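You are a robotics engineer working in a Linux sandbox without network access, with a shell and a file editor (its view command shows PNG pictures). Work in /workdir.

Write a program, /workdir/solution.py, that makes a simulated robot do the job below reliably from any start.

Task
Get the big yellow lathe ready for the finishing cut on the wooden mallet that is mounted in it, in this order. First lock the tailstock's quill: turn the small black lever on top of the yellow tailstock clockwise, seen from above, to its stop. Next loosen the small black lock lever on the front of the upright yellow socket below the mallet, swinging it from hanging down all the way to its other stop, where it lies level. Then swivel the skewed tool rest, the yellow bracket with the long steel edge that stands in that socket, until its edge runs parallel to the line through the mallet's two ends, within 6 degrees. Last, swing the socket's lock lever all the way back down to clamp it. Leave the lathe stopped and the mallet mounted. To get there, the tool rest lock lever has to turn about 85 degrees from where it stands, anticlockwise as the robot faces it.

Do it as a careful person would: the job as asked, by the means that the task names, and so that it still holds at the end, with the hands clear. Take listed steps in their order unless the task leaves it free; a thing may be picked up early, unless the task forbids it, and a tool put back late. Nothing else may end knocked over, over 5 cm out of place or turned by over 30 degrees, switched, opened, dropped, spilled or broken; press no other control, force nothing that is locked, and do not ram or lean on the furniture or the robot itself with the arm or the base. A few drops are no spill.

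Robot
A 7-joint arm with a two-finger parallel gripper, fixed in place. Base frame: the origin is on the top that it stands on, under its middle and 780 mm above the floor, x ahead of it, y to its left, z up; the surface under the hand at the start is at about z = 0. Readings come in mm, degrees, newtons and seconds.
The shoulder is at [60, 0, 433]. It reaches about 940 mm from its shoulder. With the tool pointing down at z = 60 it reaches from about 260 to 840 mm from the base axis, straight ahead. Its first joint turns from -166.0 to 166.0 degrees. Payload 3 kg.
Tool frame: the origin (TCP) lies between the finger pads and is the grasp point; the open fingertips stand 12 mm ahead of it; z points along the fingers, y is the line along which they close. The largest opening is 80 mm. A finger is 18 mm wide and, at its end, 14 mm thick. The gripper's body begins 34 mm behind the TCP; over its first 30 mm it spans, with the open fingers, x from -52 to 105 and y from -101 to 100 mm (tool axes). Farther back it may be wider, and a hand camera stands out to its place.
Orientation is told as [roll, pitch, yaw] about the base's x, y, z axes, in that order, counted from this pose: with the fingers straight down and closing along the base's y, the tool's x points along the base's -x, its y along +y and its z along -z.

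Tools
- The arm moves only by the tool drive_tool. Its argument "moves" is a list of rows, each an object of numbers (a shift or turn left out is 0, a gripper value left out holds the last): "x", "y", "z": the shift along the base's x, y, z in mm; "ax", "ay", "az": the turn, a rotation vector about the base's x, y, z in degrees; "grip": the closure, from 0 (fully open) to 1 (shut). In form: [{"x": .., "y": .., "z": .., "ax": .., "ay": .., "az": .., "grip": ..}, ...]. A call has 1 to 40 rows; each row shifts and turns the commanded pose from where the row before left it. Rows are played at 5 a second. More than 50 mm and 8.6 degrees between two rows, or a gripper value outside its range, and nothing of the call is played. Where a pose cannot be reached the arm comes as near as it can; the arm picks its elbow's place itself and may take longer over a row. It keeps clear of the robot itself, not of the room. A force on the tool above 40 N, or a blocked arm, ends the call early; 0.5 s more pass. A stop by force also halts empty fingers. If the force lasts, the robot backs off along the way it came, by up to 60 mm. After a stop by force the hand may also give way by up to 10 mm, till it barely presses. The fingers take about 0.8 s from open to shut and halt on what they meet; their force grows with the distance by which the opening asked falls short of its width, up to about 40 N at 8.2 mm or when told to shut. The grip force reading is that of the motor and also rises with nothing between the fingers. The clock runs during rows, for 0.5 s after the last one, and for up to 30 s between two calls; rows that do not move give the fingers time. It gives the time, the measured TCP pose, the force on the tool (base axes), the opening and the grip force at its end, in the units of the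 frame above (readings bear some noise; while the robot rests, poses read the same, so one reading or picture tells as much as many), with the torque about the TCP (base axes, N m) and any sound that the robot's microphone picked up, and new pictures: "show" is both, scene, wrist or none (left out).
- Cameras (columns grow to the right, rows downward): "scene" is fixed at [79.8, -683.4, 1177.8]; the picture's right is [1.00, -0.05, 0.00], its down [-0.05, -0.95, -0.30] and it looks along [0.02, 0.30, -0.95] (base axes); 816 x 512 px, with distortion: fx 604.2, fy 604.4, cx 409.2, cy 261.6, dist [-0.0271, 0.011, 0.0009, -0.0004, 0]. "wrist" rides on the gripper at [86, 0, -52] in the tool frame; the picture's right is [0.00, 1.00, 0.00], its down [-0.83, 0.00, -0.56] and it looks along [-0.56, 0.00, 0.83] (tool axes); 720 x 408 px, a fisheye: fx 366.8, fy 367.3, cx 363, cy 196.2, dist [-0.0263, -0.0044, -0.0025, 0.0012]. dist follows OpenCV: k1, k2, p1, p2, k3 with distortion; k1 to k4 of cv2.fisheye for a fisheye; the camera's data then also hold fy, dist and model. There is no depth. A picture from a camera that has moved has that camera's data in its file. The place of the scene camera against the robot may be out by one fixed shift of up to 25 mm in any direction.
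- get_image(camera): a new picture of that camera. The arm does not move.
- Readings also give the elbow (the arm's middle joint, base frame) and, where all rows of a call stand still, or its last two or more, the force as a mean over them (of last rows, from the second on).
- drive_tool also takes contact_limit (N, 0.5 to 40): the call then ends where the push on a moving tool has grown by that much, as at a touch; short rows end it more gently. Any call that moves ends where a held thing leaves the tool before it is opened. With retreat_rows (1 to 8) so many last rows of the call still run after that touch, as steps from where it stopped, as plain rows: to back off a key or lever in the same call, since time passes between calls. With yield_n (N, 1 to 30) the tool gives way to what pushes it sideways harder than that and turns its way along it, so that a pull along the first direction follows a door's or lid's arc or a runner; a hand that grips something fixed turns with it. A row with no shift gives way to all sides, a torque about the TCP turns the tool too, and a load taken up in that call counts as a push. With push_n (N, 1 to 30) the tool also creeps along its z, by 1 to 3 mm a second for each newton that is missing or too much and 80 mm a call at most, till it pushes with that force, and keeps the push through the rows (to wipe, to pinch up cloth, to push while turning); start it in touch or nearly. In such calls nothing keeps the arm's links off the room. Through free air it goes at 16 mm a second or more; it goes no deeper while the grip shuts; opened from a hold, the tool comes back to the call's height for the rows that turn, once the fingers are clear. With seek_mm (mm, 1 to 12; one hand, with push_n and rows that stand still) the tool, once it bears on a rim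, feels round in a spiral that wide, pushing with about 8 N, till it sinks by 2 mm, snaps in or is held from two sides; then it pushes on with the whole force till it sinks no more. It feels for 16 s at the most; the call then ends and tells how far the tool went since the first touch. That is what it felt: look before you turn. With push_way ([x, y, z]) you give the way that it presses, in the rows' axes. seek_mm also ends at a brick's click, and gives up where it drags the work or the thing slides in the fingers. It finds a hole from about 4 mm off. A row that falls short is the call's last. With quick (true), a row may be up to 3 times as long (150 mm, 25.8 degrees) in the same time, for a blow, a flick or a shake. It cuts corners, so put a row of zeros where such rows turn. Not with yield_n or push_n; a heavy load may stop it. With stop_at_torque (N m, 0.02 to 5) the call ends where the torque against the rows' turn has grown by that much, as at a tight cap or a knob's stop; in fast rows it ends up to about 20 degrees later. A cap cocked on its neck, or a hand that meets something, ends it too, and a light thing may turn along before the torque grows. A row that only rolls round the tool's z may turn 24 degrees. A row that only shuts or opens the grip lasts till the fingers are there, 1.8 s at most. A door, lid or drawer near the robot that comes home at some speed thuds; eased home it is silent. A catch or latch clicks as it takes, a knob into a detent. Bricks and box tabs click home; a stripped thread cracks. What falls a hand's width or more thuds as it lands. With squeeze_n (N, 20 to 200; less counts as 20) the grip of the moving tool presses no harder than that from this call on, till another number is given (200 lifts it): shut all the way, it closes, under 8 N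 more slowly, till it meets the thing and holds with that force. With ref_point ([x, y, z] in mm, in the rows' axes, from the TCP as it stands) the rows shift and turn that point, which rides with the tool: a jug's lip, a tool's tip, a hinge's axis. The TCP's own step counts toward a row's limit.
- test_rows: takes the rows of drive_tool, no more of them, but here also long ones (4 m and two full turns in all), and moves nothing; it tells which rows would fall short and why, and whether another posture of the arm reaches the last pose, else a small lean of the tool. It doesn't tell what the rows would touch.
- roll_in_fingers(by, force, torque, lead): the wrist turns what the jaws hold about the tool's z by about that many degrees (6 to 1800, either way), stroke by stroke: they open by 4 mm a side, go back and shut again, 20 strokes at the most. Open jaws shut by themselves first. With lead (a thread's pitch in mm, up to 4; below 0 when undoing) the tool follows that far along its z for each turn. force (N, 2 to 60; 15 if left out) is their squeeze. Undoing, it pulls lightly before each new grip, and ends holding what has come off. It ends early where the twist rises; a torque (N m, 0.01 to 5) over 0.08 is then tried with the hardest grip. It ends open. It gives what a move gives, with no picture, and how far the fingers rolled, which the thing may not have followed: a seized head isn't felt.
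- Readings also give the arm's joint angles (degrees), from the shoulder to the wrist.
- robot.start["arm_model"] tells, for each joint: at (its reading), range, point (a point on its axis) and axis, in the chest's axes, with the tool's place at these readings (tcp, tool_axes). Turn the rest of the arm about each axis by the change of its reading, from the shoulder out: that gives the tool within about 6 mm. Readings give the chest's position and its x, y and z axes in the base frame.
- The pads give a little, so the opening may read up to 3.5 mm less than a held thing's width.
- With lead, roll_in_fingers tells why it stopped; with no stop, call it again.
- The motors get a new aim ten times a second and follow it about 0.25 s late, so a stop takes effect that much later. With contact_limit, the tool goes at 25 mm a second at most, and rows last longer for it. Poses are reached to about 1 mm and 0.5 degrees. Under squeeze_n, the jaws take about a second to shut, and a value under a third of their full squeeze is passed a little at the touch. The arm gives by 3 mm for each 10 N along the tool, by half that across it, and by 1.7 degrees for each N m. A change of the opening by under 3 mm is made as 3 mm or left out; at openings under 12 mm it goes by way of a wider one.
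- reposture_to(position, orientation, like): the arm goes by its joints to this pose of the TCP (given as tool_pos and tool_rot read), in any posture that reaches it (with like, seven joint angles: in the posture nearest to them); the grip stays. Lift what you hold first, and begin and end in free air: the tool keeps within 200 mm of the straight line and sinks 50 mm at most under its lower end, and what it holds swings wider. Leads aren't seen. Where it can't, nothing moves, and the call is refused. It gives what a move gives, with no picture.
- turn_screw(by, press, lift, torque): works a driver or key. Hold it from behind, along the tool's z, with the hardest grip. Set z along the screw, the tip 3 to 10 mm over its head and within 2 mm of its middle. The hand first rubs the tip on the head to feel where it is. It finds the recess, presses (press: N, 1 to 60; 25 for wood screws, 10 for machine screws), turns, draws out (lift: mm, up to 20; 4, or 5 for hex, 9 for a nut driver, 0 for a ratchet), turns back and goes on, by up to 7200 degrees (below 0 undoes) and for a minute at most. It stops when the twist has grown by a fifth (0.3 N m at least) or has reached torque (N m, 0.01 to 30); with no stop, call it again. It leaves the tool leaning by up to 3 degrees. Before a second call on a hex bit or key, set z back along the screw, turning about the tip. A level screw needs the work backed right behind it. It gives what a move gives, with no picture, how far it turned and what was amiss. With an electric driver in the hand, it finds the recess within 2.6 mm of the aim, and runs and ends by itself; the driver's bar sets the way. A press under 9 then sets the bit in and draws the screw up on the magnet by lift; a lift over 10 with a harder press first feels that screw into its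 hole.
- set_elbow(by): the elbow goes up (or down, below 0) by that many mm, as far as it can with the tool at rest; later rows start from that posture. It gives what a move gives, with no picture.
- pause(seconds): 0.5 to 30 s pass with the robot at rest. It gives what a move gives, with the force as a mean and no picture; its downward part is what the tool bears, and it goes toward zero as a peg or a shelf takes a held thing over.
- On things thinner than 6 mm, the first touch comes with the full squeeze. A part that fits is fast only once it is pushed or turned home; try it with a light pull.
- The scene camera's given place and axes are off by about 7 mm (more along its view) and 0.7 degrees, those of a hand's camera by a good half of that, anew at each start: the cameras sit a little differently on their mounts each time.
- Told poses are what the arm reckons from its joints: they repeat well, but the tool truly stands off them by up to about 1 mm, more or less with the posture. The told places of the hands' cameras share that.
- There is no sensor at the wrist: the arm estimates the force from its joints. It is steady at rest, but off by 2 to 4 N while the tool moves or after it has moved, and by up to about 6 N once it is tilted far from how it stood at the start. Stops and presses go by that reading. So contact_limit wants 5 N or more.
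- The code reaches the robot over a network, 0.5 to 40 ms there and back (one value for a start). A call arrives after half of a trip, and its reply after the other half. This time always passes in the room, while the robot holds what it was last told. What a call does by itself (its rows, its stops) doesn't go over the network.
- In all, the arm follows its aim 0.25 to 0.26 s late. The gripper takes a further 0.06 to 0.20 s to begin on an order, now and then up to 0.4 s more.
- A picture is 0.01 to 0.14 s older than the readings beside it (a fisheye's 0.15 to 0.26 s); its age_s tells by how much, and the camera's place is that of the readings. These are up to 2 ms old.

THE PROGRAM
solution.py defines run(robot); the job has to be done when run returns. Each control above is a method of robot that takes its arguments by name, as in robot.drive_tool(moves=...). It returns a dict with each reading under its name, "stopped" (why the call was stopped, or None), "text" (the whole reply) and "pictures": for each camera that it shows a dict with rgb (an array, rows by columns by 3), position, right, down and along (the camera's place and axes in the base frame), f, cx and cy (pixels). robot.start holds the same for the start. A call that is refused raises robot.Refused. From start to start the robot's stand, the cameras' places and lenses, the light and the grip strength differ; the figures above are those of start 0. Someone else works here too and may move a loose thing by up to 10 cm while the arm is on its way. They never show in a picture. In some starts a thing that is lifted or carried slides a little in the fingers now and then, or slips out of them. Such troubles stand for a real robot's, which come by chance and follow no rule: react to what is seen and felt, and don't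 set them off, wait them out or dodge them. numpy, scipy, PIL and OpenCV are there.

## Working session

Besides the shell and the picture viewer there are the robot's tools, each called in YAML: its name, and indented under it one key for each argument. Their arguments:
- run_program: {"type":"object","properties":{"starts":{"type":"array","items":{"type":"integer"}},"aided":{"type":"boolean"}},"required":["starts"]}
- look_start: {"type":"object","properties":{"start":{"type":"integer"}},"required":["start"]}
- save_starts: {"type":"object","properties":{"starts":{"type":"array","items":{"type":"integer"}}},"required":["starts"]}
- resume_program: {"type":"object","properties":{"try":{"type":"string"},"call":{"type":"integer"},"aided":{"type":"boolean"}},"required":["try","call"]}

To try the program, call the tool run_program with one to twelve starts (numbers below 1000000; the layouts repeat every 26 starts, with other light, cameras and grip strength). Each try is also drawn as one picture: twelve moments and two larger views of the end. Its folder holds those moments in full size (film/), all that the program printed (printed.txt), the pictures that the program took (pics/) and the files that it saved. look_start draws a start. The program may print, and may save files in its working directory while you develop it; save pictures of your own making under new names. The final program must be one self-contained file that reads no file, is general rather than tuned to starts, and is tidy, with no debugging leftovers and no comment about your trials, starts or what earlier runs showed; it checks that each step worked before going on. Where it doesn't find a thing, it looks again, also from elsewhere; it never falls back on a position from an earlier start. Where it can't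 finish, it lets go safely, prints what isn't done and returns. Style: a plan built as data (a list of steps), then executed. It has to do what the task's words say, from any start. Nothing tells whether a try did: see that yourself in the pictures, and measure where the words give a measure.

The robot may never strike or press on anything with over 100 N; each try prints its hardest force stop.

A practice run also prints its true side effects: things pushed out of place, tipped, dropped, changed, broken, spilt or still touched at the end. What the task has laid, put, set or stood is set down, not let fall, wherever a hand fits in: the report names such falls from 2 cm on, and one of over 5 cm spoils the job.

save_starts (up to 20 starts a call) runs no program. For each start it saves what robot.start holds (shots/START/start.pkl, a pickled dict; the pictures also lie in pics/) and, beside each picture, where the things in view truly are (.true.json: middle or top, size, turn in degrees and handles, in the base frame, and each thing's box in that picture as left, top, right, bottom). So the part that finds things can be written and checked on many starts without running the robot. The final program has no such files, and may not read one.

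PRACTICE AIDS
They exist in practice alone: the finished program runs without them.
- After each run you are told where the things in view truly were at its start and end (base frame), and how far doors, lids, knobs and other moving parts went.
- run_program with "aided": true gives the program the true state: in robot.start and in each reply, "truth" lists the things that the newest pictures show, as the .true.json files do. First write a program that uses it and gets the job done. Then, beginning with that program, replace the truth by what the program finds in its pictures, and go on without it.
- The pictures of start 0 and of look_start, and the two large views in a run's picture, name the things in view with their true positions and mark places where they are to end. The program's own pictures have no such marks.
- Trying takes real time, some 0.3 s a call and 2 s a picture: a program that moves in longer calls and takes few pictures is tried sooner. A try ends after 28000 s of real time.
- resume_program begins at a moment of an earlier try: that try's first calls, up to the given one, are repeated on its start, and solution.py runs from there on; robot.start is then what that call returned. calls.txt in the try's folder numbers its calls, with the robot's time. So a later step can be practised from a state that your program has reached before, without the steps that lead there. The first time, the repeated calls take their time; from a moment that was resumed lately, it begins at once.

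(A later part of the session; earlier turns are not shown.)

run_program:
  starts: [780,1041,2057,3124,4009,5000,6041,7110,8153,9035,10709,99999]
  aided: false

```text
start 780: the program ran to its end; ended at 119 s after 106 calls; force stops 0; side effects: none; picture: runs/032_start780/film.png
truly, at the start (base frame, mm): quill lock lever middle [70.0, -664.0, 410.0], turned to 80.0 degrees (shut 0.0, open 90.0); tool rest lock lever middle [131.0, -340.0, 201.0], turned to 0.0 degrees (shut 0.0, open 90.0); tool rest middle [186.0, -385.0, 318.0], turned to 19.7 degrees (shut -25.0, open 25.0); live centre middle [135.0, -572.0, 350.0], turned to 0.0 degrees (shut 0.0, open 360.0); tailstock quill middle [75.0, -632.0, 350.0], slid to -0.2 (shut -40.0, open 40.0); mallet blank middle [268.0, -446.0, 349.0], turned 41.0 degrees; tailstock door middle [3.0, -633.0, 292.0], turned to -0.0 degrees (shut 0.0, open 100.0); tool rest post middle [173.0, -382.0, 213.0], slid to 0.0 (shut -24.0, open 25.0); tailstock hand wheel middle [-69.0, -780.0, 348.0], turned to -14.1 degrees (shut -3600.0, open 3600.0)
truly, at the end (base frame, mm): quill lock lever middle [67.0, -680.0, 410.0], turned to 0.0 degrees (shut 0.0, open 90.0); tool rest lock lever middle [131.0, -340.0, 201.0], turned to -0.0 degrees (shut 0.0, open 90.0); tool rest middle [183.0, -389.0, 317.0], turned to -2.3 degrees (shut -25.0, open 25.0); live centre middle [135.0, -572.0, 350.0], turned to -0.2 degrees (shut 0.0, open 360.0); mallet blank middle [264.0, -443.0, 350.0], turned -34.0 degrees; tailstock quill middle [75.0, -632.0, 350.0], slid to -0.2 (shut -40.0, open 40.0); tailstock door middle [3.0, -633.0, 292.0], turned to -0.0 degrees (shut 0.0, open 100.0); hexagon bar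 middle [443.0, -187.0, 476.0], turned -132.0 degrees; wire brush middle [489.0, -196.0, 480.0], turned -106.0 degrees; small spanner middle [521.0, -238.0, 470.0], turned -120.0 degrees; direction knob middle [396.0, -124.0, 407.0], turned to -30.0 degrees (shut -30.0, open 30.0); tool rest banjo middle [221.0, -435.0, 131.0], slid to 1.1 (shut -30.0, open 70.0); blow gun middle [579.0, -458.0, 394.0], turned -135.0 degrees; headstock mat middle [514.0, -183.0, 467.0], turned -135.0 degrees
truly, parts that move: quill lock lever turns from 0 (shut) to 90 (open) degrees: 80 at the start, -0 to 80 on the way, 0 at the end; tool rest lock lever turns from 0 (shut) to 90 (open) degrees: 0 at the start, 0 to 90 on the way, -0 at the end; tool rest turns from -25 (shut) to 25 (open) degrees: 19.7 at the start, -2.3 to 19.7 on the way, -2.3 at the end; live centre turns from 0 (shut) to 360 (open) degrees: 0 at the start, -0.2 to 0 on the way, -0.2 at the end; tailstock quill slides from -40 (shut) to 40 (open) mm: -0.2 at the start, -0.2 to -0.2 on the way, -0.2 at the end; tailstock door turns from 0 (shut) to 100 (open) degrees: -0 at the start, -0 to -0 on the way, -0 at the end; tool rest post slides from -24 (shut) to 25 (open) mm: 0 at the start, -1.6 to 0.2 on the way, -1.6 at the end; tailstock hand wheel turns from -3600 (shut) to 3600 (open) degrees: -14.1 at the start, -14.1 to -14.1 on the way, -14.1 at the end
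Done: quill locked, tool rest clamped 1.2 degrees off the mallet's axis.

start 1041: the program ran to its end; ended at 120 s after 105 calls; force stops 0; side effects: none; picture: runs/032_start1041/film.png
truly, at the start (base frame, mm): quill lock lever middle [105.0, -699.0, 410.0], turned to 80.0 degrees (shut 0.0, open 90.0); tool rest lock lever middle [167.0, -376.0, 201.0], turned to 0.0 degrees (shut 0.0, open 90.0); tool rest middle [221.0, -420.0, 318.0], turned to 19.7 degrees (shut -25.0, open 25.0)
truly, at the end (base frame, mm): quill lock lever middle [103.0, -715.0, 410.0], turned to 0.0 degrees (shut 0.0, open 90.0); tool rest lock lever middle [167.0, -375.0, 201.0], turned to -0.0 degrees (shut 0.0, open 90.0); tool rest middle [219.0, -424.0, 317.0], turned to -2.7 degrees (shut -25.0, open 25.0); live centre middle [170.0, -607.0, 350.0], turned to -0.1 degrees (shut 0.0, open 360.0); mallet blank middle [300.0, -478.0, 350.0], turned -30.0 degrees; tailstock quill middle [110.0, -668.0, 350.0], slid to -0.2 (shut -40.0, open 40.0); tailstock door middle [39.0, -668.0, 292.0], turned to -0.0 degrees (shut 0.0, open 100.0); hexagon bar middle [478.0, -222.0, 476.0], turned -132.0 degrees; wire brush middle [524.0, -231.0, 480.0], turned -106.0 degrees; small spanner middle [557.0, -273.0, 470.0], turned -120.0 degrees; direction knob middle [431.0, -160.0, 407.0], turned to -30.0 degrees (shut -30.0, open 30.0); tool rest banjo middle [257.0, -471.0, 131.0], slid to 1.1 (shut -30.0, open 70.0); blow gun middle [615.0, -493.0, 394.0], turned -135.0 degrees; headstock mat middle [549.0, -219.0, 467.0], turned -135.0 degrees
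truly, parts that move: quill lock lever turns from 0 (shut) to 90 (open) degrees: 80 at the start, -0 to 80 on the way, 0 at the end; tool rest lock lever turns from 0 (shut) to 90 (open) degrees: 0 at the start, 0 to 90 on the way, -0 at the end; tool rest turns from -25 (shut) to 25 (open) degrees: 19.7 at the start, -2.7 to 19.7 on the way, -2.7 at the end; live centre turns from 0 (shut) to 360 (open) degrees: 0 at the start, -0.1 to 0 on the way, -0.1 at the end; tailstock quill slides from -40 (shut) to 40 (open) mm: -0.2 at the start, -0.2 to -0.2 on the way, -0.2 at the end; tool rest post slides from -24 (shut) to 25 (open) mm: 0 at the start, -1.5 to 0.2 on the way, -1.5 at the end; tailstock door turns from 0 (shut) to 100 (open) degrees: -0 at the start, -0 to -0 on the way, -0 at the end; direction knob turns from -30 (shut) to 30 (open) degrees: -30 at the start, -30 to -30 on the way, -30 at the end
Done: quill locked, tool rest clamped 1.0 degrees off the mallet's axis.

start 2057: the program ran to its end; ended at 124 s after 109 calls; force stops 0; side effects: none; picture: runs/032_start2057/film.png
truly, at the start (base frame, mm): quill lock lever middle [70.0, -664.0, 410.0], turned to 80.0 degrees (shut 0.0, open 90.0); tool rest lock lever middle [132.0, -340.0, 201.0], turned to 0.0 degrees (shut 0.0, open 90.0); tool rest middle [186.0, -385.0, 318.0], turned to 19.7 degrees (shut -25.0, open 25.0); live centre middle [135.0, -572.0, 350.0], turned to 0.0 degrees (shut 0.0, open 360.0); mallet blank middle [268.0, -446.0, 349.0], turned 41.0 degrees; tailstock quill middle [75.0, -632.0, 350.0], slid to -0.2 (shut -40.0, open 40.0); tailstock door middle [4.0, -633.0, 292.0], turned to -0.0 degrees (shut 0.0, open 100.0); hexagon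 bar middle [443.0, -187.0, 476.0], turned -132.0 degrees
truly, at the end (base frame, mm): quill lock lever middle [67.0, -680.0, 410.0], turned to 0.0 degrees (shut 0.0, open 90.0); tool rest lock lever middle [131.0, -340.0, 201.0], turned to -0.0 degrees (shut 0.0, open 90.0); tool rest middle [183.0, -389.0, 317.0], turned to -2.1 degrees (shut -25.0, open 25.0); live centre middle [135.0, -572.0, 350.0], turned to -0.1 degrees (shut 0.0, open 360.0); mallet blank middle [265.0, -443.0, 350.0], turned -36.0 degrees; tailstock quill middle [75.0, -632.0, 350.0], slid to -0.2 (shut -40.0, open 40.0); tailstock door middle [3.0, -633.0, 292.0], turned to -0.0 degrees (shut 0.0, open 100.0); hexagon bar middle [443.0, -187.0, 476.0], turned -132.0 degrees; wire brush middle [489.0, -196.0, 480.0], turned -106.0 degrees; small spanner middle [521.0, -238.0, 470.0], turned -120.0 degrees; direction knob middle [396.0, -124.0, 407.0], turned to -30.0 degrees (shut -30.0, open 30.0); tool rest banjo middle [221.0, -435.0, 131.0], slid to 1.2 (shut -30.0, open 70.0); blow gun middle [579.0, -457.0, 394.0], turned -135.0 degrees; headstock mat middle [514.0, -183.0, 467.0], turned -135.0 degrees
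truly, parts that move: quill lock lever turns from 0 (shut) to 90 (open) degrees: 80 at the start, -0 to 80 on the way, 0 at the end; tool rest lock lever turns from 0 (shut) to 90 (open) degrees: 0 at the start, 0 to 90 on the way, -0 at the end; tool rest turns from -25 (shut) to 25 (open) degrees: 19.7 at the start, -2.1 to 19.7 on the way, -2.1 at the end; live centre turns from 0 (shut) to 360 (open) degrees: 0 at the start, -0.1 to 0 on the way, -0.1 at the end; tailstock quill slides from -40 (shut) to 40 (open) mm: -0.2 at the start, -0.2 to -0.2 on the way, -0.2 at the end; tailstock door turns from 0 (shut) to 100 (open) degrees: -0 at the start, -0 to -0 on the way, -0 at the end; direction knob turns from -30 (shut) to 30 (open) degrees: -30 at the start, -30 to -30 on the way, -30 at the end; tool rest banjo slides from -30 (shut) to 70 (open) mm: 0.7 at the start, 0.7 to 1.2 on the way, 1.2 at the end
Done: quill locked, tool rest clamped 1.5 degrees off the mallet's axis.

start 3124: the program ran to its end; ended at 121 s after 107 calls; force stops 0; side effects: none; picture: runs/032_start3124/film.png
truly, at the start (base frame, mm): quill lock lever middle [105.0, -699.0, 410.0], turned to 80.0 degrees (shut 0.0, open 90.0); tool rest lock lever middle [167.0, -376.0, 201.0], turned to 0.0 degrees (shut 0.0, open 90.0); tool rest middle [221.0, -420.0, 318.0], turned to 19.7 degrees (shut -25.0, open 25.0); mallet blank middle [303.0, -481.0, 349.0], turned 41.0 degrees; hexagon bar middle [478.0, -222.0, 476.0], turned -132.0 degrees; wire brush middle [524.0, -231.0, 480.0], turned -106.0 degrees; live centre middle [171.0, -607.0, 350.0], turned to 0.0 degrees (shut 0.0, open 360.0); direction knob middle [431.0, -160.0, 407.0], turned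 to -30.0 degrees (shut -30.0, open 30.0); small spanner middle [557.0, -273.0, 470.0], turned -120.0 degrees; headstock mat middle [549.0, -219.0, 467.0], turned -135.0 degrees; tailstock quill middle [110.0, -668.0, 350.0], slid to -0.2 (shut -40.0, open 40.0); tool rest post middle [208.0, -417.0, 213.0], slid to 0.0 (shut -24.0, open 25.0)
truly, at the end (base frame, mm): quill lock lever middle [103.0, -715.0, 410.0], turned to 0.0 degrees (shut 0.0, open 90.0); tool rest lock lever middle [167.0, -375.0, 201.0], turned to -0.0 degrees (shut 0.0, open 90.0); tool rest middle [219.0, -424.0, 317.0], turned to -2.5 degrees (shut -25.0, open 25.0); live centre middle [170.0, -607.0, 350.0], turned to -0.1 degrees (shut 0.0, open 360.0); mallet blank middle [300.0, -478.0, 350.0], turned -31.0 degrees; tailstock quill middle [110.0, -668.0, 350.0], slid to -0.2 (shut -40.0, open 40.0); tool rest post middle [208.0, -417.0, 211.0], slid to -1.7 (shut -24.0, open 25.0); tailstock door middle [39.0, -668.0, 292.0], turned to -0.0 degrees (shut 0.0, open 100.0); hexagon bar middle [478.0, -222.0, 476.0], turned -132.0 degrees; wire brush middle [524.0, -231.0, 480.0], turned -106.0 degrees; small spanner middle [557.0, -273.0, 470.0], turned -120.0 degrees; direction knob middle [431.0, -160.0, 407.0], turned to -30.0 degrees (shut -30.0, open 30.0); tool rest banjo middle [257.0, -471.0, 131.0], slid to 1.1 (shut -30.0, open 70.0); headstock mat middle [549.0, -219.0, 467.0], turned -135.0 degrees
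truly, parts that move: quill lock lever turns from 0 (shut) to 90 (open) degrees: 80 at the start, -0 to 80 on the way, 0 at the end; tool rest lock lever turns from 0 (shut) to 90 (open) degrees: 0 at the start, 0 to 90 on the way, -0 at the end; tool rest turns from -25 (shut) to 25 (open) degrees: 19.7 at the start, -2.5 to 19.7 on the way, -2.5 at the end; live centre turns from 0 (shut) to 360 (open) degrees: 0 at the start, -0.1 to 0 on the way, -0.1 at the end; direction knob turns from -30 (shut) to 30 (open) degrees: -30 at the start, -30 to -30 on the way, -30 at the end; tailstock quill slides from -40 (shut) to 40 (open) mm: -0.2 at the start, -0.2 to -0.2 on the way, -0.2 at the end; tool rest post slides from -24 (shut) to 25 (open) mm: 0 at the start, -1.7 to 0.2 on the way, -1.7 at the end; tailstock door turns from 0 (shut) to 100 (open) degrees: -0 at the start, -0 to -0 on the way, -0 at the end
Done: quill locked, tool rest clamped 1.2 degrees off the mallet's axis.

start 4009: the program ran to its end; ended at 118 s after 107 calls; force stops 0; side effects: none; picture: runs/032_start4009/film.png
truly, at the start (base frame, mm): quill lock lever middle [141.0, -664.0, 410.0], turned to 80.0 degrees (shut 0.0, open 90.0); tool rest lock lever middle [202.0, -340.0, 201.0], turned to 0.0 degrees (shut 0.0, open 90.0); tool rest middle [256.0, -385.0, 318.0], turned to 19.7 degrees (shut -25.0, open 25.0); tailstock quill middle [146.0, -632.0, 350.0], slid to -0.2 (shut -40.0, open 40.0); live centre middle [206.0, -572.0, 350.0], turned to 0.0 degrees (shut 0.0, open 360.0); tailstock door middle [74.0, -633.0, 292.0], turned to -0.0 degrees (shut 0.0, open 100.0)
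truly, at the end (base frame, mm): quill lock lever middle [138.0, -680.0, 410.0], turned to 0.0 degrees (shut 0.0, open 90.0); tool rest lock lever middle [202.0, -340.0, 201.0], turned to -0.0 degrees (shut 0.0, open 90.0); tool rest middle [254.0, -389.0, 317.0], turned to -2.3 degrees (shut -25.0, open 25.0); live centre middle [206.0, -572.0, 350.0], turned to -0.2 degrees (shut 0.0, open 360.0); mallet blank middle [335.0, -443.0, 350.0], turned -34.0 degrees; tailstock quill middle [146.0, -632.0, 350.0], slid to -0.2 (shut -40.0, open 40.0); tailstock door middle [74.0, -633.0, 292.0], turned to -0.0 degrees (shut 0.0, open 100.0); hexagon bar middle [513.0, -187.0, 476.0], turned -132.0 degrees; wire brush middle [560.0, -196.0, 480.0], turned -106.0 degrees; small spanner middle [592.0, -238.0, 470.0], turned -120.0 degrees; direction knob middle [467.0, -124.0, 407.0], turned to -30.0 degrees (shut -30.0, open 30.0); tool rest banjo middle [292.0, -435.0, 131.0], slid to 1.1 (shut -30.0, open 70.0); blow gun middle [650.0, -457.0, 394.0], turned -135.0 degrees; headstock mat middle [584.0, -183.0, 467.0], turned -135.0 degrees
truly, parts that move: quill lock lever turns from 0 (shut) to 90 (open) degrees: 80 at the start, -0 to 80 on the way, 0 at the end; tool rest lock lever turns from 0 (shut) to 90 (open) degrees: 0 at the start, 0 to 90 on the way, -0 at the end; tool rest turns from -25 (shut) to 25 (open) degrees: 19.7 at the start, -2.3 to 19.7 on the way, -2.3 at the end; tailstock quill slides from -40 (shut) to 40 (open) mm: -0.2 at the start, -0.2 to -0.2 on the way, -0.2 at the end; live centre turns from 0 (shut) to 360 (open) degrees: 0 at the start, -0.2 to 0 on the way, -0.2 at the end; tailstock door turns from 0 (shut) to 100 (open) degrees: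 -0 at the start, -0 to -0 on the way, -0 at the end; tool rest post slides from -24 (shut) to 25 (open) mm: 0 at the start, -1.7 to 0.3 on the way, -1.7 at the end; direction knob turns from -30 (shut) to 30 (open) degrees: -30 at the start, -30 to -30 on the way, -30 at the end
Done: quill locked, tool rest clamped 1.4 degrees off the mallet's axis.

start 5000: the program ran to its end; ended at 118 s after 107 calls; force stops 0; side effects: none; picture: runs/032_start5000/film.png
truly, at the start (base frame, mm): quill lock lever middle [141.0, -664.0, 410.0], turned to 80.0 degrees (shut 0.0, open 90.0); tool rest lock lever middle [202.0, -340.0, 201.0], turned to 0.0 degrees (shut 0.0, open 90.0); tool rest middle [256.0, -385.0, 318.0], turned to 19.7 degrees (shut -25.0, open 25.0); mallet blank middle [338.0, -446.0, 349.0], turned 43.0 degrees; live centre middle [206.0, -572.0, 350.0], turned to -0.0 degrees (shut 0.0, open 360.0); tailstock quill middle [146.0, -632.0, 350.0], slid to -0.2 (shut -40.0, open 40.0); hexagon bar middle [513.0, -187.0, 476.0], turned -132.0 degrees; tool rest post middle [244.0, -382.0, 213.0], slid to 0.0 (shut -24.0, open 25.0); wire brush middle [560.0, -196.0, 480.0], turned -106.0 degrees; small spanner middle [592.0, -238.0, 470.0], turned -120.0 degrees; tailstock door middle [74.0, -633.0, 292.0], turned to -0.0 degrees (shut 0.0, open 100.0); direction knob middle [467.0, -124.0, 407.0], turned to -30.0 degrees (shut -30.0, open 30.0); blow gun middle [650.0, -458.0, 394.0], turned -135.0 degrees; headstock mat middle [584.0, -183.0, 467.0], turned -135.0 degrees; indexing bar middle [545.0, -120.0, 475.0], turned -135.0 degrees; tool rest banjo middle [292.0, -436.0, 131.0], slid to 0.8 (shut -30.0, open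 70.0)
truly, at the end (base frame, mm): quill lock lever middle [138.0, -680.0, 410.0], turned to 0.0 degrees (shut 0.0, open 90.0); tool rest lock lever middle [202.0, -340.0, 201.0], turned to -0.0 degrees (shut 0.0, open 90.0); tool rest middle [254.0, -389.0, 317.0], turned to -2.7 degrees (shut -25.0, open 25.0); live centre middle [206.0, -572.0, 350.0], turned to -0.1 degrees (shut 0.0, open 360.0); mallet blank middle [335.0, -443.0, 350.0], turned -36.0 degrees; tailstock quill middle [145.0, -632.0, 350.0], slid to -0.2 (shut -40.0, open 40.0); tool rest post middle [243.0, -381.0, 211.0], slid to -1.6 (shut -24.0, open 25.0); tailstock door middle [74.0, -633.0, 292.0], turned to -0.0 degrees (shut 0.0, open 100.0); hexagon bar middle [513.0, -187.0, 476.0], turned -132.0 degrees; wire brush middle [560.0, -196.0, 480.0], turned -106.0 degrees; small spanner middle [592.0, -238.0, 470.0], turned -120.0 degrees; direction knob middle [467.0, -124.0, 407.0], turned to -30.0 degrees (shut -30.0, open 30.0); tool rest banjo middle [292.0, -435.0, 131.0], slid to 1.2 (shut -30.0, open 70.0); blow gun middle [650.0, -458.0, 394.0], turned -135.0 degrees; headstock mat middle [584.0, -183.0, 467.0], turned -135.0 degrees
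truly, parts that move: quill lock lever turns from 0 (shut) to 90 (open) degrees: 80 at the start, -0 to 80 on the way, 0 at the end; tool rest lock lever turns from 0 (shut) to 90 (open) degrees: 0 at the start, 0 to 90 on the way, -0 at the end; tool rest turns from -25 (shut) to 25 (open) degrees: 19.7 at the start, -2.7 to 19.7 on the way, -2.7 at the end; live centre turns from 0 (shut) to 360 (open) degrees: -0 at the start, -0.1 to -0 on the way, -0.1 at the end; tailstock quill slides from -40 (shut) to 40 (open) mm: -0.2 at the start, -0.2 to -0.2 on the way, -0.2 at the end; tool rest post slides from -24 (shut) to 25 (open) mm: 0 at the start, -1.6 to 0.2 on the way, -1.6 at the end; tailstock door turns from 0 (shut) to 100 (open) degrees: -0 at the start, -0 to -0 on the way, -0 at the end; direction knob turns from -30 (shut) to 30 (open) degrees: -30 at the start, -30 to -30 on the way, -30 at the end
Done: quill locked, tool rest clamped 0.9 degrees off the mallet's axis.

start 6041: the program ran to its end; ended at 119 s after 105 calls; force stops 0; side effects: none; picture: runs/032_start6041/film.png
truly, at the start (base frame, mm): quill lock lever middle [70.0, -664.0, 410.0], turned to 80.0 degrees (shut 0.0, open 90.0); tool rest lock lever middle [131.0, -340.0, 201.0], turned to 0.0 degrees (shut 0.0, open 90.0); tool rest middle [186.0, -385.0, 318.0], turned to 19.7 degrees (shut -25.0, open 25.0); mallet blank middle [268.0, -446.0, 349.0], turned 41.0 degrees; hexagon bar middle [443.0, -187.0, 476.0], turned -132.0 degrees; wire brush middle [489.0, -196.0, 480.0], turned -106.0 degrees; small spanner middle [521.0, -238.0, 470.0], turned -120.0 degrees; live centre middle [135.0, -572.0, 350.0], turned to 0.0 degrees (shut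 0.0, open 360.0); headstock mat middle [514.0, -183.0, 467.0], turned -135.0 degrees; blow gun middle [579.0, -458.0, 394.0], turned -135.0 degrees; direction knob middle [396.0, -124.0, 407.0], turned to -30.0 degrees (shut -30.0, open 30.0); indexing bar middle [474.0, -120.0, 475.0], turned -135.0 degrees; tailstock quill middle [75.0, -632.0, 350.0], slid to -0.2 (shut -40.0, open 40.0); centre drift middle [562.0, -139.0, 474.0], turned -110.0 degrees; stop button middle [400.0, -143.0, 305.0], slid to -0.0 (shut 0.0, open 4.0)
truly, at the end (base frame, mm): quill lock lever middle [67.0, -680.0, 410.0], turned to 0.0 degrees (shut 0.0, open 90.0); tool rest lock lever middle [131.0, -340.0, 201.0], turned to -0.0 degrees (shut 0.0, open 90.0); tool rest middle [183.0, -389.0, 317.0], turned to -2.4 degrees (shut -25.0, open 25.0); live centre middle [135.0, -572.0, 350.0], turned to -0.3 degrees (shut 0.0, open 360.0); mallet blank middle [264.0, -443.0, 350.0], turned -33.0 degrees; tailstock quill middle [75.0, -632.0, 350.0], slid to -0.2 (shut -40.0, open 40.0); tailstock door middle [3.0, -633.0, 292.0], turned to -0.0 degrees (shut 0.0, open 100.0); hexagon bar middle [443.0, -187.0, 476.0], turned -132.0 degrees; wire brush middle [489.0, -196.0, 480.0], turned -106.0 degrees; small spanner middle [521.0, -238.0, 470.0], turned -120.0 degrees; direction knob middle [396.0, -124.0, 407.0], turned to -30.0 degrees (shut -30.0, open 30.0); tool rest banjo middle [221.0, -435.0, 131.0], slid to 1.1 (shut -30.0, open 70.0); headstock mat middle [514.0, -183.0, 467.0], turned -135.0 degrees
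truly, parts that move: quill lock lever turns from 0 (shut) to 90 (open) degrees: 80 at the start, -0 to 80 on the way, 0 at the end; tool rest lock lever turns from 0 (shut) to 90 (open) degrees: 0 at the start, 0 to 90 on the way, -0 at the end; tool rest turns from -25 (shut) to 25 (open) degrees: 19.7 at the start, -2.4 to 19.7 on the way, -2.4 at the end; live centre turns from 0 (shut) to 360 (open) degrees: 0 at the start, -0.3 to 0 on the way, -0.3 at the end; direction knob turns from -30 (shut) to 30 (open) degrees: -30 at the start, -30 to -30 on the way, -30 at the end; tailstock quill slides from -40 (shut) to 40 (open) mm: -0.2 at the start, -0.2 to -0.2 on the way, -0.2 at the end; stop button slides from 0 (shut) to 4 (open) mm: -0 at the start, -0 to -0 on the way, -0 at the end; tailstock door turns from 0 (shut) to 100 (open) degrees: -0 at the start, -0 to -0 on the way, -0 at the end
Done: quill locked, tool rest clamped 1.2 degrees off the mallet's axis.

start 7110: the program ran to its end; ended at 122 s after 107 calls; force stops 0; side effects: none; picture: runs/032_start7110/film.png
truly, at the start (base frame, mm): quill lock lever middle [105.0, -699.0, 410.0], turned to 80.0 degrees (shut 0.0, open 90.0); tool rest lock lever middle [167.0, -376.0, 201.0], turned to 0.0 degrees (shut 0.0, open 90.0); tool rest middle [221.0, -420.0, 318.0], turned to 19.7 degrees (shut -25.0, open 25.0); live centre middle [170.0, -607.0, 350.0], turned to 0.0 degrees (shut 0.0, open 360.0); tailstock quill middle [110.0, -668.0, 350.0], slid to -0.2 (shut -40.0, open 40.0); tailstock door middle [39.0, -668.0, 292.0], turned to -0.0 degrees (shut 0.0, open 100.0); mallet blank middle [303.0, -481.0, 349.0], turned 41.0 degrees
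truly, at the end (base frame, mm): quill lock lever middle [103.0, -715.0, 410.0], turned to 0.0 degrees (shut 0.0, open 90.0); tool rest lock lever middle [167.0, -375.0, 201.0], turned to -0.0 degrees (shut 0.0, open 90.0); tool rest middle [219.0, -424.0, 317.0], turned to -2.5 degrees (shut -25.0, open 25.0); live centre middle [170.0, -607.0, 350.0], turned to -0.3 degrees (shut 0.0, open 360.0); mallet blank middle [300.0, -478.0, 350.0], turned -32.0 degrees; tailstock quill middle [110.0, -668.0, 350.0], slid to -0.2 (shut -40.0, open 40.0); tailstock door middle [39.0, -668.0, 292.0], turned to -0.0 degrees (shut 0.0, open 100.0); hexagon bar middle [478.0, -222.0, 476.0], turned -132.0 degrees; wire brush middle [524.0, -231.0, 480.0], turned -106.0 degrees; small spanner middle [557.0, -273.0, 470.0], turned -120.0 degrees; direction knob middle [431.0, -160.0, 407.0], turned to -30.0 degrees (shut -30.0, open 30.0); tool rest banjo middle [257.0, -471.0, 131.0], slid to 1.1 (shut -30.0, open 70.0); headstock mat middle [549.0, -219.0, 467.0], turned -135.0 degrees
truly, parts that move: quill lock lever turns from 0 (shut) to 90 (open) degrees: 80 at the start, -0 to 80 on the way, 0 at the end; tool rest lock lever turns from 0 (shut) to 90 (open) degrees: 0 at the start, 0 to 90 on the way, -0 at the end; tool rest turns from -25 (shut) to 25 (open) degrees: 19.7 at the start, -2.5 to 19.7 on the way, -2.5 at the end; live centre turns from 0 (shut) to 360 (open) degrees: 0 at the start, -0.3 to 0 on the way, -0.3 at the end; tailstock quill slides from -40 (shut) to 40 (open) mm: -0.2 at the start, -0.2 to -0.2 on the way, -0.2 at the end; tailstock door turns from 0 (shut) to 100 (open) degrees: -0 at the start, -0 to -0 on the way, -0 at the end; tool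 rest post slides from -24 (shut) to 25 (open) mm: 0 at the start, -1.7 to 0.3 on the way, -1.7 at the end; direction knob turns from -30 (shut) to 30 (open) degrees: -30 at the start, -30 to -30 on the way, -30 at the end
Done: quill locked, tool rest clamped 1.2 degrees off the mallet's axis.

start 8153: the program ran to its end; ended at 122 s after 107 calls; force stops 0; side effects: none; picture: runs/032_start8153/film.png
truly, at the start (base frame, mm): quill lock lever middle [141.0, -664.0, 410.0], turned to 80.0 degrees (shut 0.0, open 90.0); tool rest lock lever middle [202.0, -340.0, 201.0], turned to 0.0 degrees (shut 0.0, open 90.0); tool rest middle [256.0, -385.0, 318.0], turned to 19.7 degrees (shut -25.0, open 25.0); hexagon bar middle [513.0, -187.0, 476.0], turned -132.0 degrees; wire brush middle [560.0, -196.0, 480.0], turned -106.0 degrees; mallet blank middle [338.0, -446.0, 349.0], turned 43.0 degrees; small spanner middle [592.0, -238.0, 470.0], turned -120.0 degrees; headstock mat middle [584.0, -183.0, 467.0], turned -135.0 degrees; direction knob middle [467.0, -124.0, 407.0], turned to -30.0 degrees (shut -30.0, open 30.0); indexing bar middle [545.0, -120.0, 475.0], turned -135.0 degrees; stop button middle [471.0, -143.0, 305.0], slid to -0.0 (shut 0.0, open 4.0); centre drift middle [633.0, -139.0, 474.0], turned -110.0 degrees; blow gun middle [650.0, -457.0, 394.0], turned -135.0 degrees; start button middle [508.0, -105.0, 305.0], slid to -0.0 (shut 0.0, open 4.0); spindle lock knob middle [538.0, -53.0, 370.0], turned to 0.0 degrees (shut 0.0, open 90.0); live centre middle [206.0, -572.0, 350.0], turned to -0.0 degrees (shut 0.0, open 360.0)
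truly, at the end (base frame, mm): quill lock lever middle [138.0, -680.0, 410.0], turned to 0.0 degrees (shut 0.0, open 90.0); tool rest lock lever middle [202.0, -340.0, 201.0], turned to -0.0 degrees (shut 0.0, open 90.0); tool rest middle [254.0, -389.0, 317.0], turned to -3.2 degrees (shut -25.0, open 25.0); live centre middle [206.0, -572.0, 350.0], turned to -0.1 degrees (shut 0.0, open 360.0); mallet blank middle [335.0, -443.0, 350.0], turned -35.0 degrees; tailstock quill middle [146.0, -632.0, 350.0], slid to -0.2 (shut -40.0, open 40.0); tailstock door middle [74.0, -633.0, 292.0], turned to -0.0 degrees (shut 0.0, open 100.0); hexagon bar middle [513.0, -187.0, 476.0], turned -132.0 degrees; wire brush middle [560.0, -196.0, 480.0], turned -106.0 degrees; small spanner middle [592.0, -238.0, 470.0], turned -120.0 degrees; direction knob middle [467.0, -124.0, 407.0], turned to -30.0 degrees (shut -30.0, open 30.0); tool rest banjo middle [292.0, -435.0, 131.0], slid to 1.1 (shut -30.0, open 70.0); blow gun middle [650.0, -457.0, 394.0], turned -135.0 degrees; headstock mat middle [584.0, -183.0, 467.0], turned -135.0 degrees
truly, parts that move: quill lock lever turns from 0 (shut) to 90 (open) degrees: 80 at the start, -0 to 80 on the way, 0 at the end; tool rest lock lever turns from 0 (shut) to 90 (open) degrees: 0 at the start, 0 to 90 on the way, -0 at the end; tool rest turns from -25 (shut) to 25 (open) degrees: 19.7 at the start, -3.2 to 19.7 on the way, -3.2 at the end; direction knob turns from -30 (shut) to 30 (open) degrees: -30 at the start, -30 to -30 on the way, -30 at the end; stop button slides from 0 (shut) to 4 (open) mm: -0 at the start, -0 to -0 on the way, -0 at the end; start button slides from 0 (shut) to 4 (open) mm: -0 at the start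, -0 to -0 on the way, -0 at the end; spindle lock knob turns from 0 (shut) to 90 (open) degrees: 0 at the start, 0 to 0 on the way, 0 at the end; live centre turns from 0 (shut) to 360 (open) degrees: -0 at the start, -0.1 to -0 on the way, -0.1 at the end
Done: quill locked, tool rest clamped 0.3 degrees off the mallet's axis.

start 9035: the program ran to its end; ended at 122 s after 108 calls; force stops 0; side effects: none; picture: runs/032_start9035/film.png
truly, at the start (base frame, mm): quill lock lever middle [420.0, 519.0, 410.0], turned to 80.0 degrees (shut 0.0, open 90.0); tool rest lock lever middle [148.0, 334.0, 201.0], turned to 0.0 degrees (shut 0.0, open 90.0); tool rest middle [141.0, 403.0, 318.0], turned to 19.7 degrees (shut -25.0, open 25.0); live centre middle [309.0, 500.0, 350.0], turned to 0.0 degrees (shut 0.0, open 360.0); tailstock quill middle [394.0, 500.0, 350.0], slid to -0.2 (shut -40.0, open 40.0); tailstock door middle [445.0, 450.0, 292.0], turned to -0.0 degrees (shut 0.0, open 100.0); tailstock hand wheel middle [600.0, 503.0, 348.0], turned to -14.1 degrees (shut -3600.0, open 3600.0); mallet blank middle [126.0, 505.0, 349.0], turned 176.0 degrees; tool rest post middle [148.0, 392.0, 213.0], slid to 0.0 (shut -24.0, open 25.0); tailstock middle [474.0, 495.0, 203.0], slid to 0.0 (shut -160.0, open 200.0)
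truly, at the end (base frame, mm): quill lock lever middle [433.0, 528.0, 410.0], turned to 0.0 degrees (shut 0.0, open 90.0); tool rest lock lever middle [148.0, 333.0, 201.0], turned to -0.0 degrees (shut 0.0, open 90.0); tool rest middle [146.0, 405.0, 317.0], turned to -3.7 degrees (shut -25.0, open 25.0); live centre middle [309.0, 500.0, 350.0], turned to -0.1 degrees (shut 0.0, open 360.0); mallet blank middle [126.0, 500.0, 350.0], turned 99.0 degrees; tailstock quill middle [394.0, 500.0, 350.0], slid to -0.2 (shut -40.0, open 40.0); tailstock door middle [445.0, 450.0, 292.0], turned to -0.0 degrees (shut 0.0, open 100.0); hexagon bar middle [-181.0, 445.0, 476.0], turned 3.0 degrees; wire brush middle [-207.0, 484.0, 480.0], turned 29.0 degrees; small spanner middle [-200.0, 537.0, 470.0], turned 15.0 degrees; direction knob middle [-192.0, 368.0, 407.0], turned to -30.0 degrees (shut -30.0, open 30.0); tool rest banjo middle [151.0, 464.0, 131.0], slid to 1.2 (shut -30.0, open 70.0); blow gun middle [-86.0, 733.0, 394.0], turned 0.0 degrees; headstock mat middle [-233.0, 493.0, 467.0], turned 0.0 degrees
truly, parts that move: quill lock lever turns from 0 (shut) to 90 (open) degrees: 80 at the start, -0 to 80 on the way, 0 at the end; tool rest lock lever turns from 0 (shut) to 90 (open) degrees: 0 at the start, 0 to 90 on the way, -0 at the end; tool rest turns from -25 (shut) to 25 (open) degrees: 19.7 at the start, -3.7 to 19.7 on the way, -3.7 at the end; live centre turns from 0 (shut) to 360 (open) degrees: 0 at the start, -0.1 to 0 on the way, -0.1 at the end; tailstock quill slides from -40 (shut) to 40 (open) mm: -0.2 at the start, -0.2 to -0.2 on the way, -0.2 at the end; tailstock door turns from 0 (shut) to 100 (open) degrees: -0 at the start,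 -0 to -0 on the way, -0 at the end; tailstock hand wheel turns from -3600 (shut) to 3600 (open) degrees: -14.1 at the start, -14.1 to -14.1 on the way, -14.1 at the end; tool rest post slides from -24 (shut) to 25 (open) mm: 0 at the start, -1.7 to 0.2 on the way, -1.7 at the end
Done: quill locked, tool rest clamped 0.1 degrees off the mallet's axis.

start 10709: the program ran to its end; ended at 120 s after 106 calls; force stops 0; side effects: none; picture: runs/032_start10709/film.png
truly, at the start (base frame, mm): quill lock lever middle [519.0, -320.0, 410.0], turned to 80.0 degrees (shut 0.0, open 90.0); tool rest lock lever middle [334.0, -48.0, 201.0], turned to 0.0 degrees (shut 0.0, open 90.0); tool rest middle [403.0, -41.0, 318.0], turned to 19.7 degrees (shut -25.0, open 25.0); tailstock quill middle [500.0, -294.0, 350.0], slid to -0.2 (shut -40.0, open 40.0); tailstock door middle [450.0, -345.0, 292.0], turned to -0.0 degrees (shut 0.0, open 100.0); tailstock hand wheel middle [503.0, -500.0, 348.0], turned to -14.1 degrees (shut -3600.0, open 3600.0); live centre middle [500.0, -209.0, 350.0], turned to -0.0 degrees (shut 0.0, open 360.0)
truly, at the end (base frame, mm): quill lock lever middle [528.0, -333.0, 410.0], turned to 0.0 degrees (shut 0.0, open 90.0); tool rest lock lever middle [333.0, -48.0, 201.0], turned to -0.0 degrees (shut 0.0, open 90.0); tool rest middle [405.0, -46.0, 317.0], turned to -3.1 degrees (shut -25.0, open 25.0); live centre middle [500.0, -209.0, 350.0], turned to -0.1 degrees (shut 0.0, open 360.0); mallet blank middle [500.0, -26.0, 350.0], turned 10.0 degrees; tailstock quill middle [500.0, -294.0, 350.0], slid to -0.2 (shut -40.0, open 40.0); tailstock door middle [450.0, -345.0, 292.0], turned to -0.0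 degrees (shut 0.0, open 100.0); hexagon bar middle [445.0, 281.0, 476.0], turned -87.0 degrees; wire brush middle [484.0, 307.0, 480.0], turned -61.0 degrees; small spanner middle [537.0, 300.0, 470.0], turned -75.0 degrees; direction knob middle [368.0, 292.0, 407.0], turned to -30.0 degrees (shut -30.0, open 30.0); tool rest banjo middle [464.0, -52.0, 131.0], slid to 1.2 (shut -30.0, open 70.0); blow gun middle [733.0, 186.0, 394.0], turned -90.0 degrees; headstock mat middle [493.0, 333.0, 467.0], turned -90.0 degrees
truly, parts that move: quill lock lever turns from 0 (shut) to 90 (open) degrees: 80 at the start, -0 to 80 on the way, 0 at the end; tool rest lock lever turns from 0 (shut) to 90 (open) degrees: 0 at the start, 0 to 90 on the way, -0 at the end; tool rest turns from -25 (shut) to 25 (open) degrees: 19.7 at the start, -3.1 to 19.7 on the way, -3.1 at the end; tailstock quill slides from -40 (shut) to 40 (open) mm: -0.2 at the start, -0.2 to -0.2 on the way, -0.2 at the end; tailstock door turns from 0 (shut) to 100 (open) degrees: -0 at the start, -0 to -0 on the way, -0 at the end; tailstock hand wheel turns from -3600 (shut) to 3600 (open) degrees: -14.1 at the start, -14.1 to -14.1 on the way, -14.1 at the end; live centre turns from 0 (shut) to 360 (open) degrees: -0 at the start, -0.1 to -0 on the way, -0.1 at the end; tool rest post slides from -24 (shut) to 25 (open) mm: 0 at the start, -1.6 to 0.2 on the way, -1.6 at the end
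Done: quill locked, tool rest clamped 0.5 degrees off the mallet's axis.

start 99999: the program ran to its end; ended at 117 s after 106 calls; force stops 0; side effects: none; picture: runs/032_start99999/film.png
truly, at the start (base frame, mm): quill lock lever middle [70.0, -664.0, 410.0], turned to 80.0 degrees (shut 0.0, open 90.0); tool rest lock lever middle [132.0, -340.0, 201.0], turned to 0.0 degrees (shut 0.0, open 90.0); tool rest middle [186.0, -385.0, 318.0], turned to 19.7 degrees (shut -25.0, open 25.0); live centre middle [135.0, -572.0, 350.0], turned to 0.0 degrees (shut 0.0, open 360.0); mallet blank middle [268.0, -446.0, 349.0], turned 41.0 degrees; tailstock quill middle [75.0, -632.0, 350.0], slid to -0.2 (shut -40.0, open 40.0); tool rest post middle [173.0, -382.0, 213.0], slid to 0.0 (shut -24.0, open 25.0); tailstock door middle [4.0, -633.0, 292.0], turned to -0.0 degrees (shut 0.0, open 100.0); hexagon bar middle [443.0, -187.0, 476.0], turned -132.0 degrees; wire brush middle [489.0, -196.0, 480.0], turned -106.0 degrees; small spanner middle [521.0, -238.0, 470.0], turned -120.0 degrees; blow gun middle [579.0, -457.0, 394.0], turned -135.0 degrees; direction knob middle [396.0, -124.0, 407.0], turned to -30.0 degrees (shut -30.0, open 30.0); tool rest banjo middle [222.0, -436.0, 131.0], slid to 0.7 (shut -30.0, open 70.0); headstock mat middle [514.0, -183.0, 467.0], turned -135.0 degrees
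truly, at the end (base frame, mm): quill lock lever middle [67.0, -680.0, 410.0], turned to 0.0 degrees (shut 0.0, open 90.0); tool rest lock lever middle [131.0, -340.0, 201.0], turned to -0.0 degrees (shut 0.0, open 90.0); tool rest middle [183.0, -389.0, 317.0], turned to -3.2 degrees (shut -25.0, open 25.0); live centre middle [135.0, -572.0, 350.0], turned to -0.3 degrees (shut 0.0, open 360.0); mallet blank middle [265.0, -443.0, 350.0], turned -33.0 degrees; tailstock quill middle [75.0, -632.0, 350.0], slid to -0.2 (shut -40.0, open 40.0); tailstock door middle [3.0, -633.0, 292.0], turned to -0.0 degrees (shut 0.0, open 100.0); hexagon bar middle [443.0, -187.0, 476.0], turned -132.0 degrees; wire brush middle [489.0, -196.0, 480.0], turned -106.0 degrees; small spanner middle [521.0, -238.0, 470.0], turned -120.0 degrees; direction knob middle [396.0, -124.0, 407.0], turned to -30.0 degrees (shut -30.0, open 30.0); tool rest banjo middle [221.0, -435.0, 131.0], slid to 1.1 (shut -30.0, open 70.0); blow gun middle [579.0, -457.0, 394.0], turned -135.0 degrees; headstock mat middle [514.0, -183.0, 467.0], turned -135.0 degrees
truly, parts that move: quill lock lever turns from 0 (shut) to 90 (open) degrees: 80 at the start, -0 to 80 on the way, 0 at the end; tool rest lock lever turns from 0 (shut) to 90 (open) degrees: 0 at the start, 0 to 90 on the way, -0 at the end; tool rest turns from -25 (shut) to 25 (open) degrees: 19.7 at the start, -3.2 to 19.7 on the way, -3.2 at the end; live centre turns from 0 (shut) to 360 (open) degrees: 0 at the start, -0.3 to 0 on the way, -0.3 at the end; tailstock quill slides from -40 (shut) to 40 (open) mm: -0.2 at the start, -0.2 to -0.2 on the way, -0.2 at the end; tool rest post slides from -24 (shut) to 25 (open) mm: 0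 at the start, -1.6 to 0.3 on the way, -1.6 at the end; tailstock door turns from 0 (shut) to 100 (open) degrees: -0 at the start, -0 to -0 on the way, -0 at the end; direction knob turns from -30 (shut) to 30 (open) degrees: -30 at the start, -30 to -30 on the way, -30 at the end
Done: quill locked, tool rest clamped 0.3 degrees off the mallet's axis.
```

```bash
cd /workdir && cmp solution.py main.py && cmp solution.py runs/032_start780/solution.py && echo identical && python3 - <<'EOF'
import glob
from PIL import Image, ImageDraw
tiles=[]
for d in sorted(glob.glob('runs/026_*')+glob.glob('runs/032_*')):
    im=Image.open(sorted(glob.glob(d+'/pics/*_wrist.png'))[-1]).convert('RGB').resize((400,227))
    ImageDraw.Draw(im).text((170,210),d.split('_')[-1],fill=(255,255,0))
    tiles.append(im)
sheet=Image.new('RGB',(400*4,227*6))
for i,t in enumerate(tiles): sheet.paste(t,(400*(i%4),227*(i//4)))
sheet.save('final_ends.png'); print(len(tiles))
EOF
```

```text
identical
24
```

View /workdir/final_ends.png

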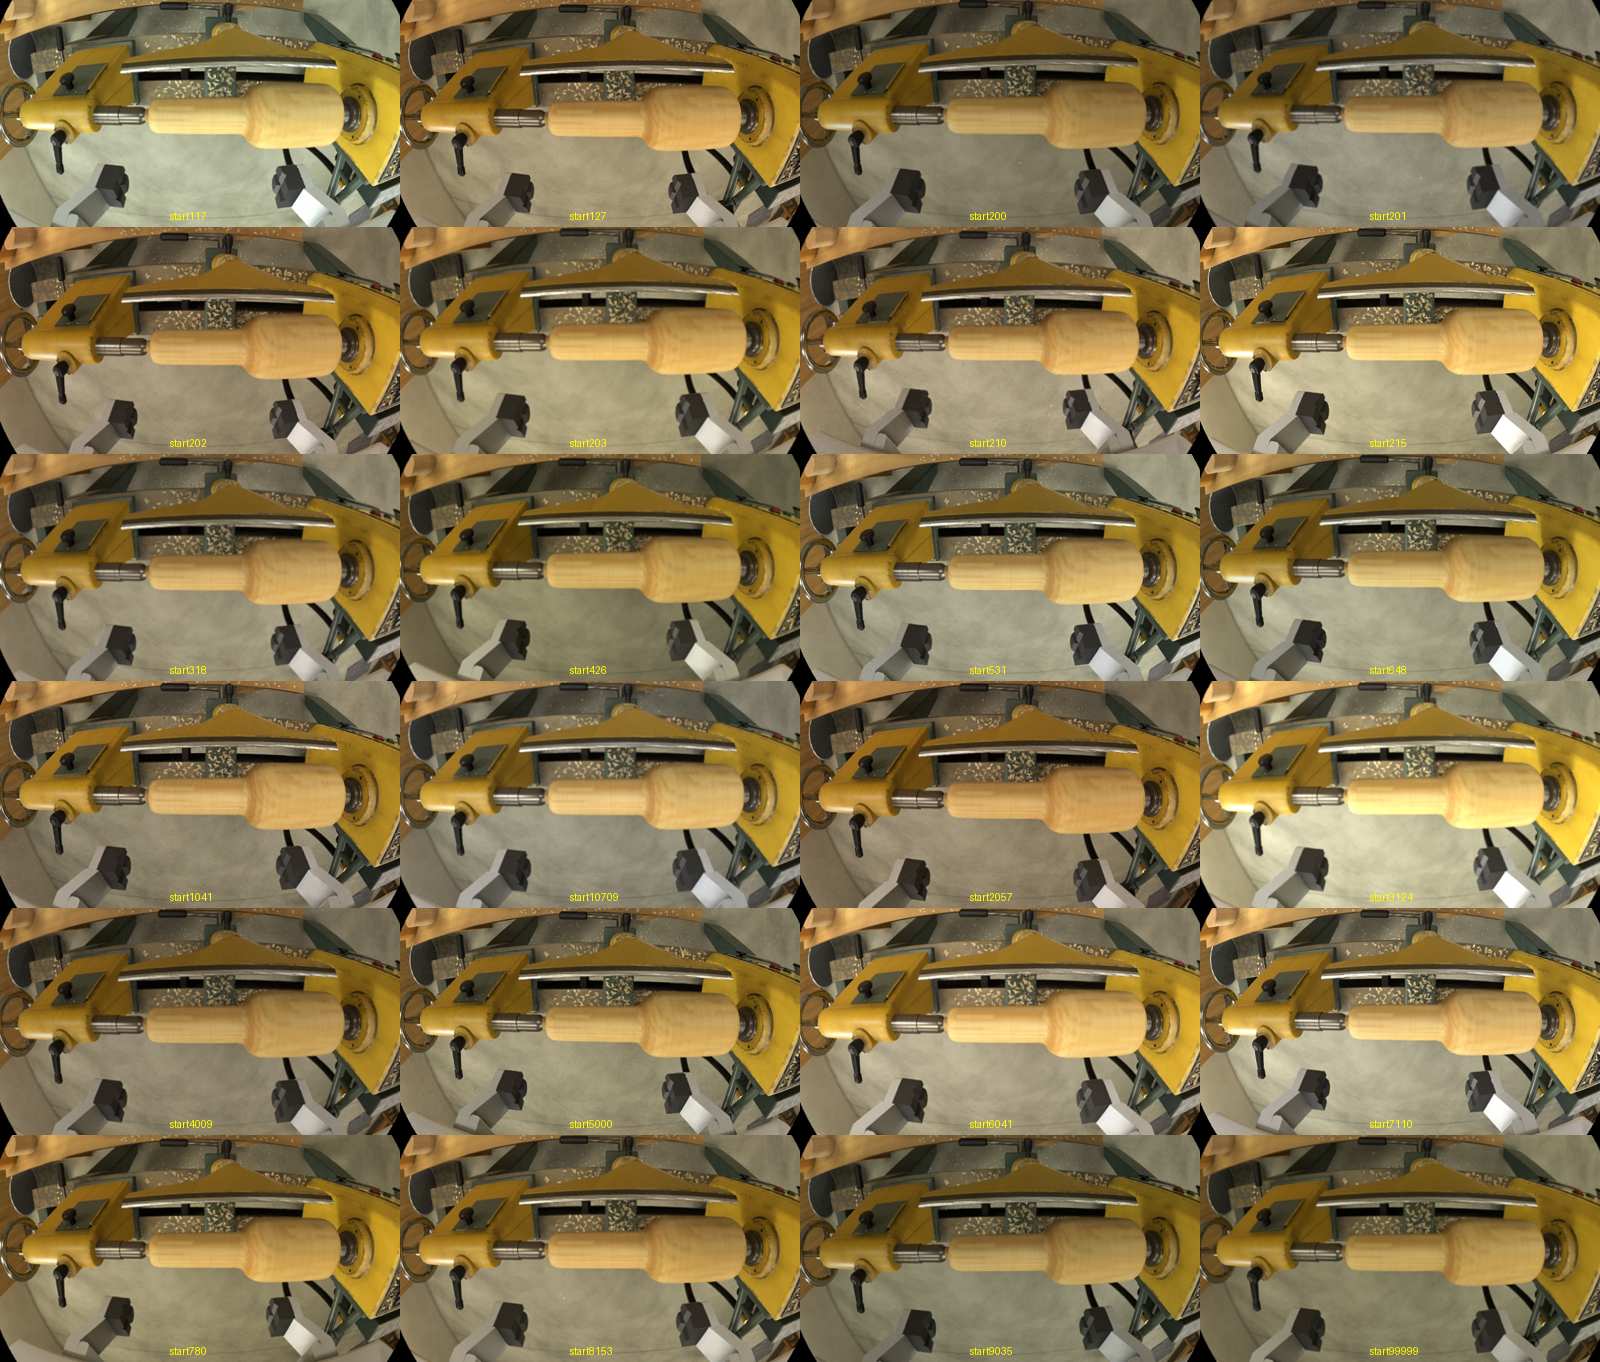

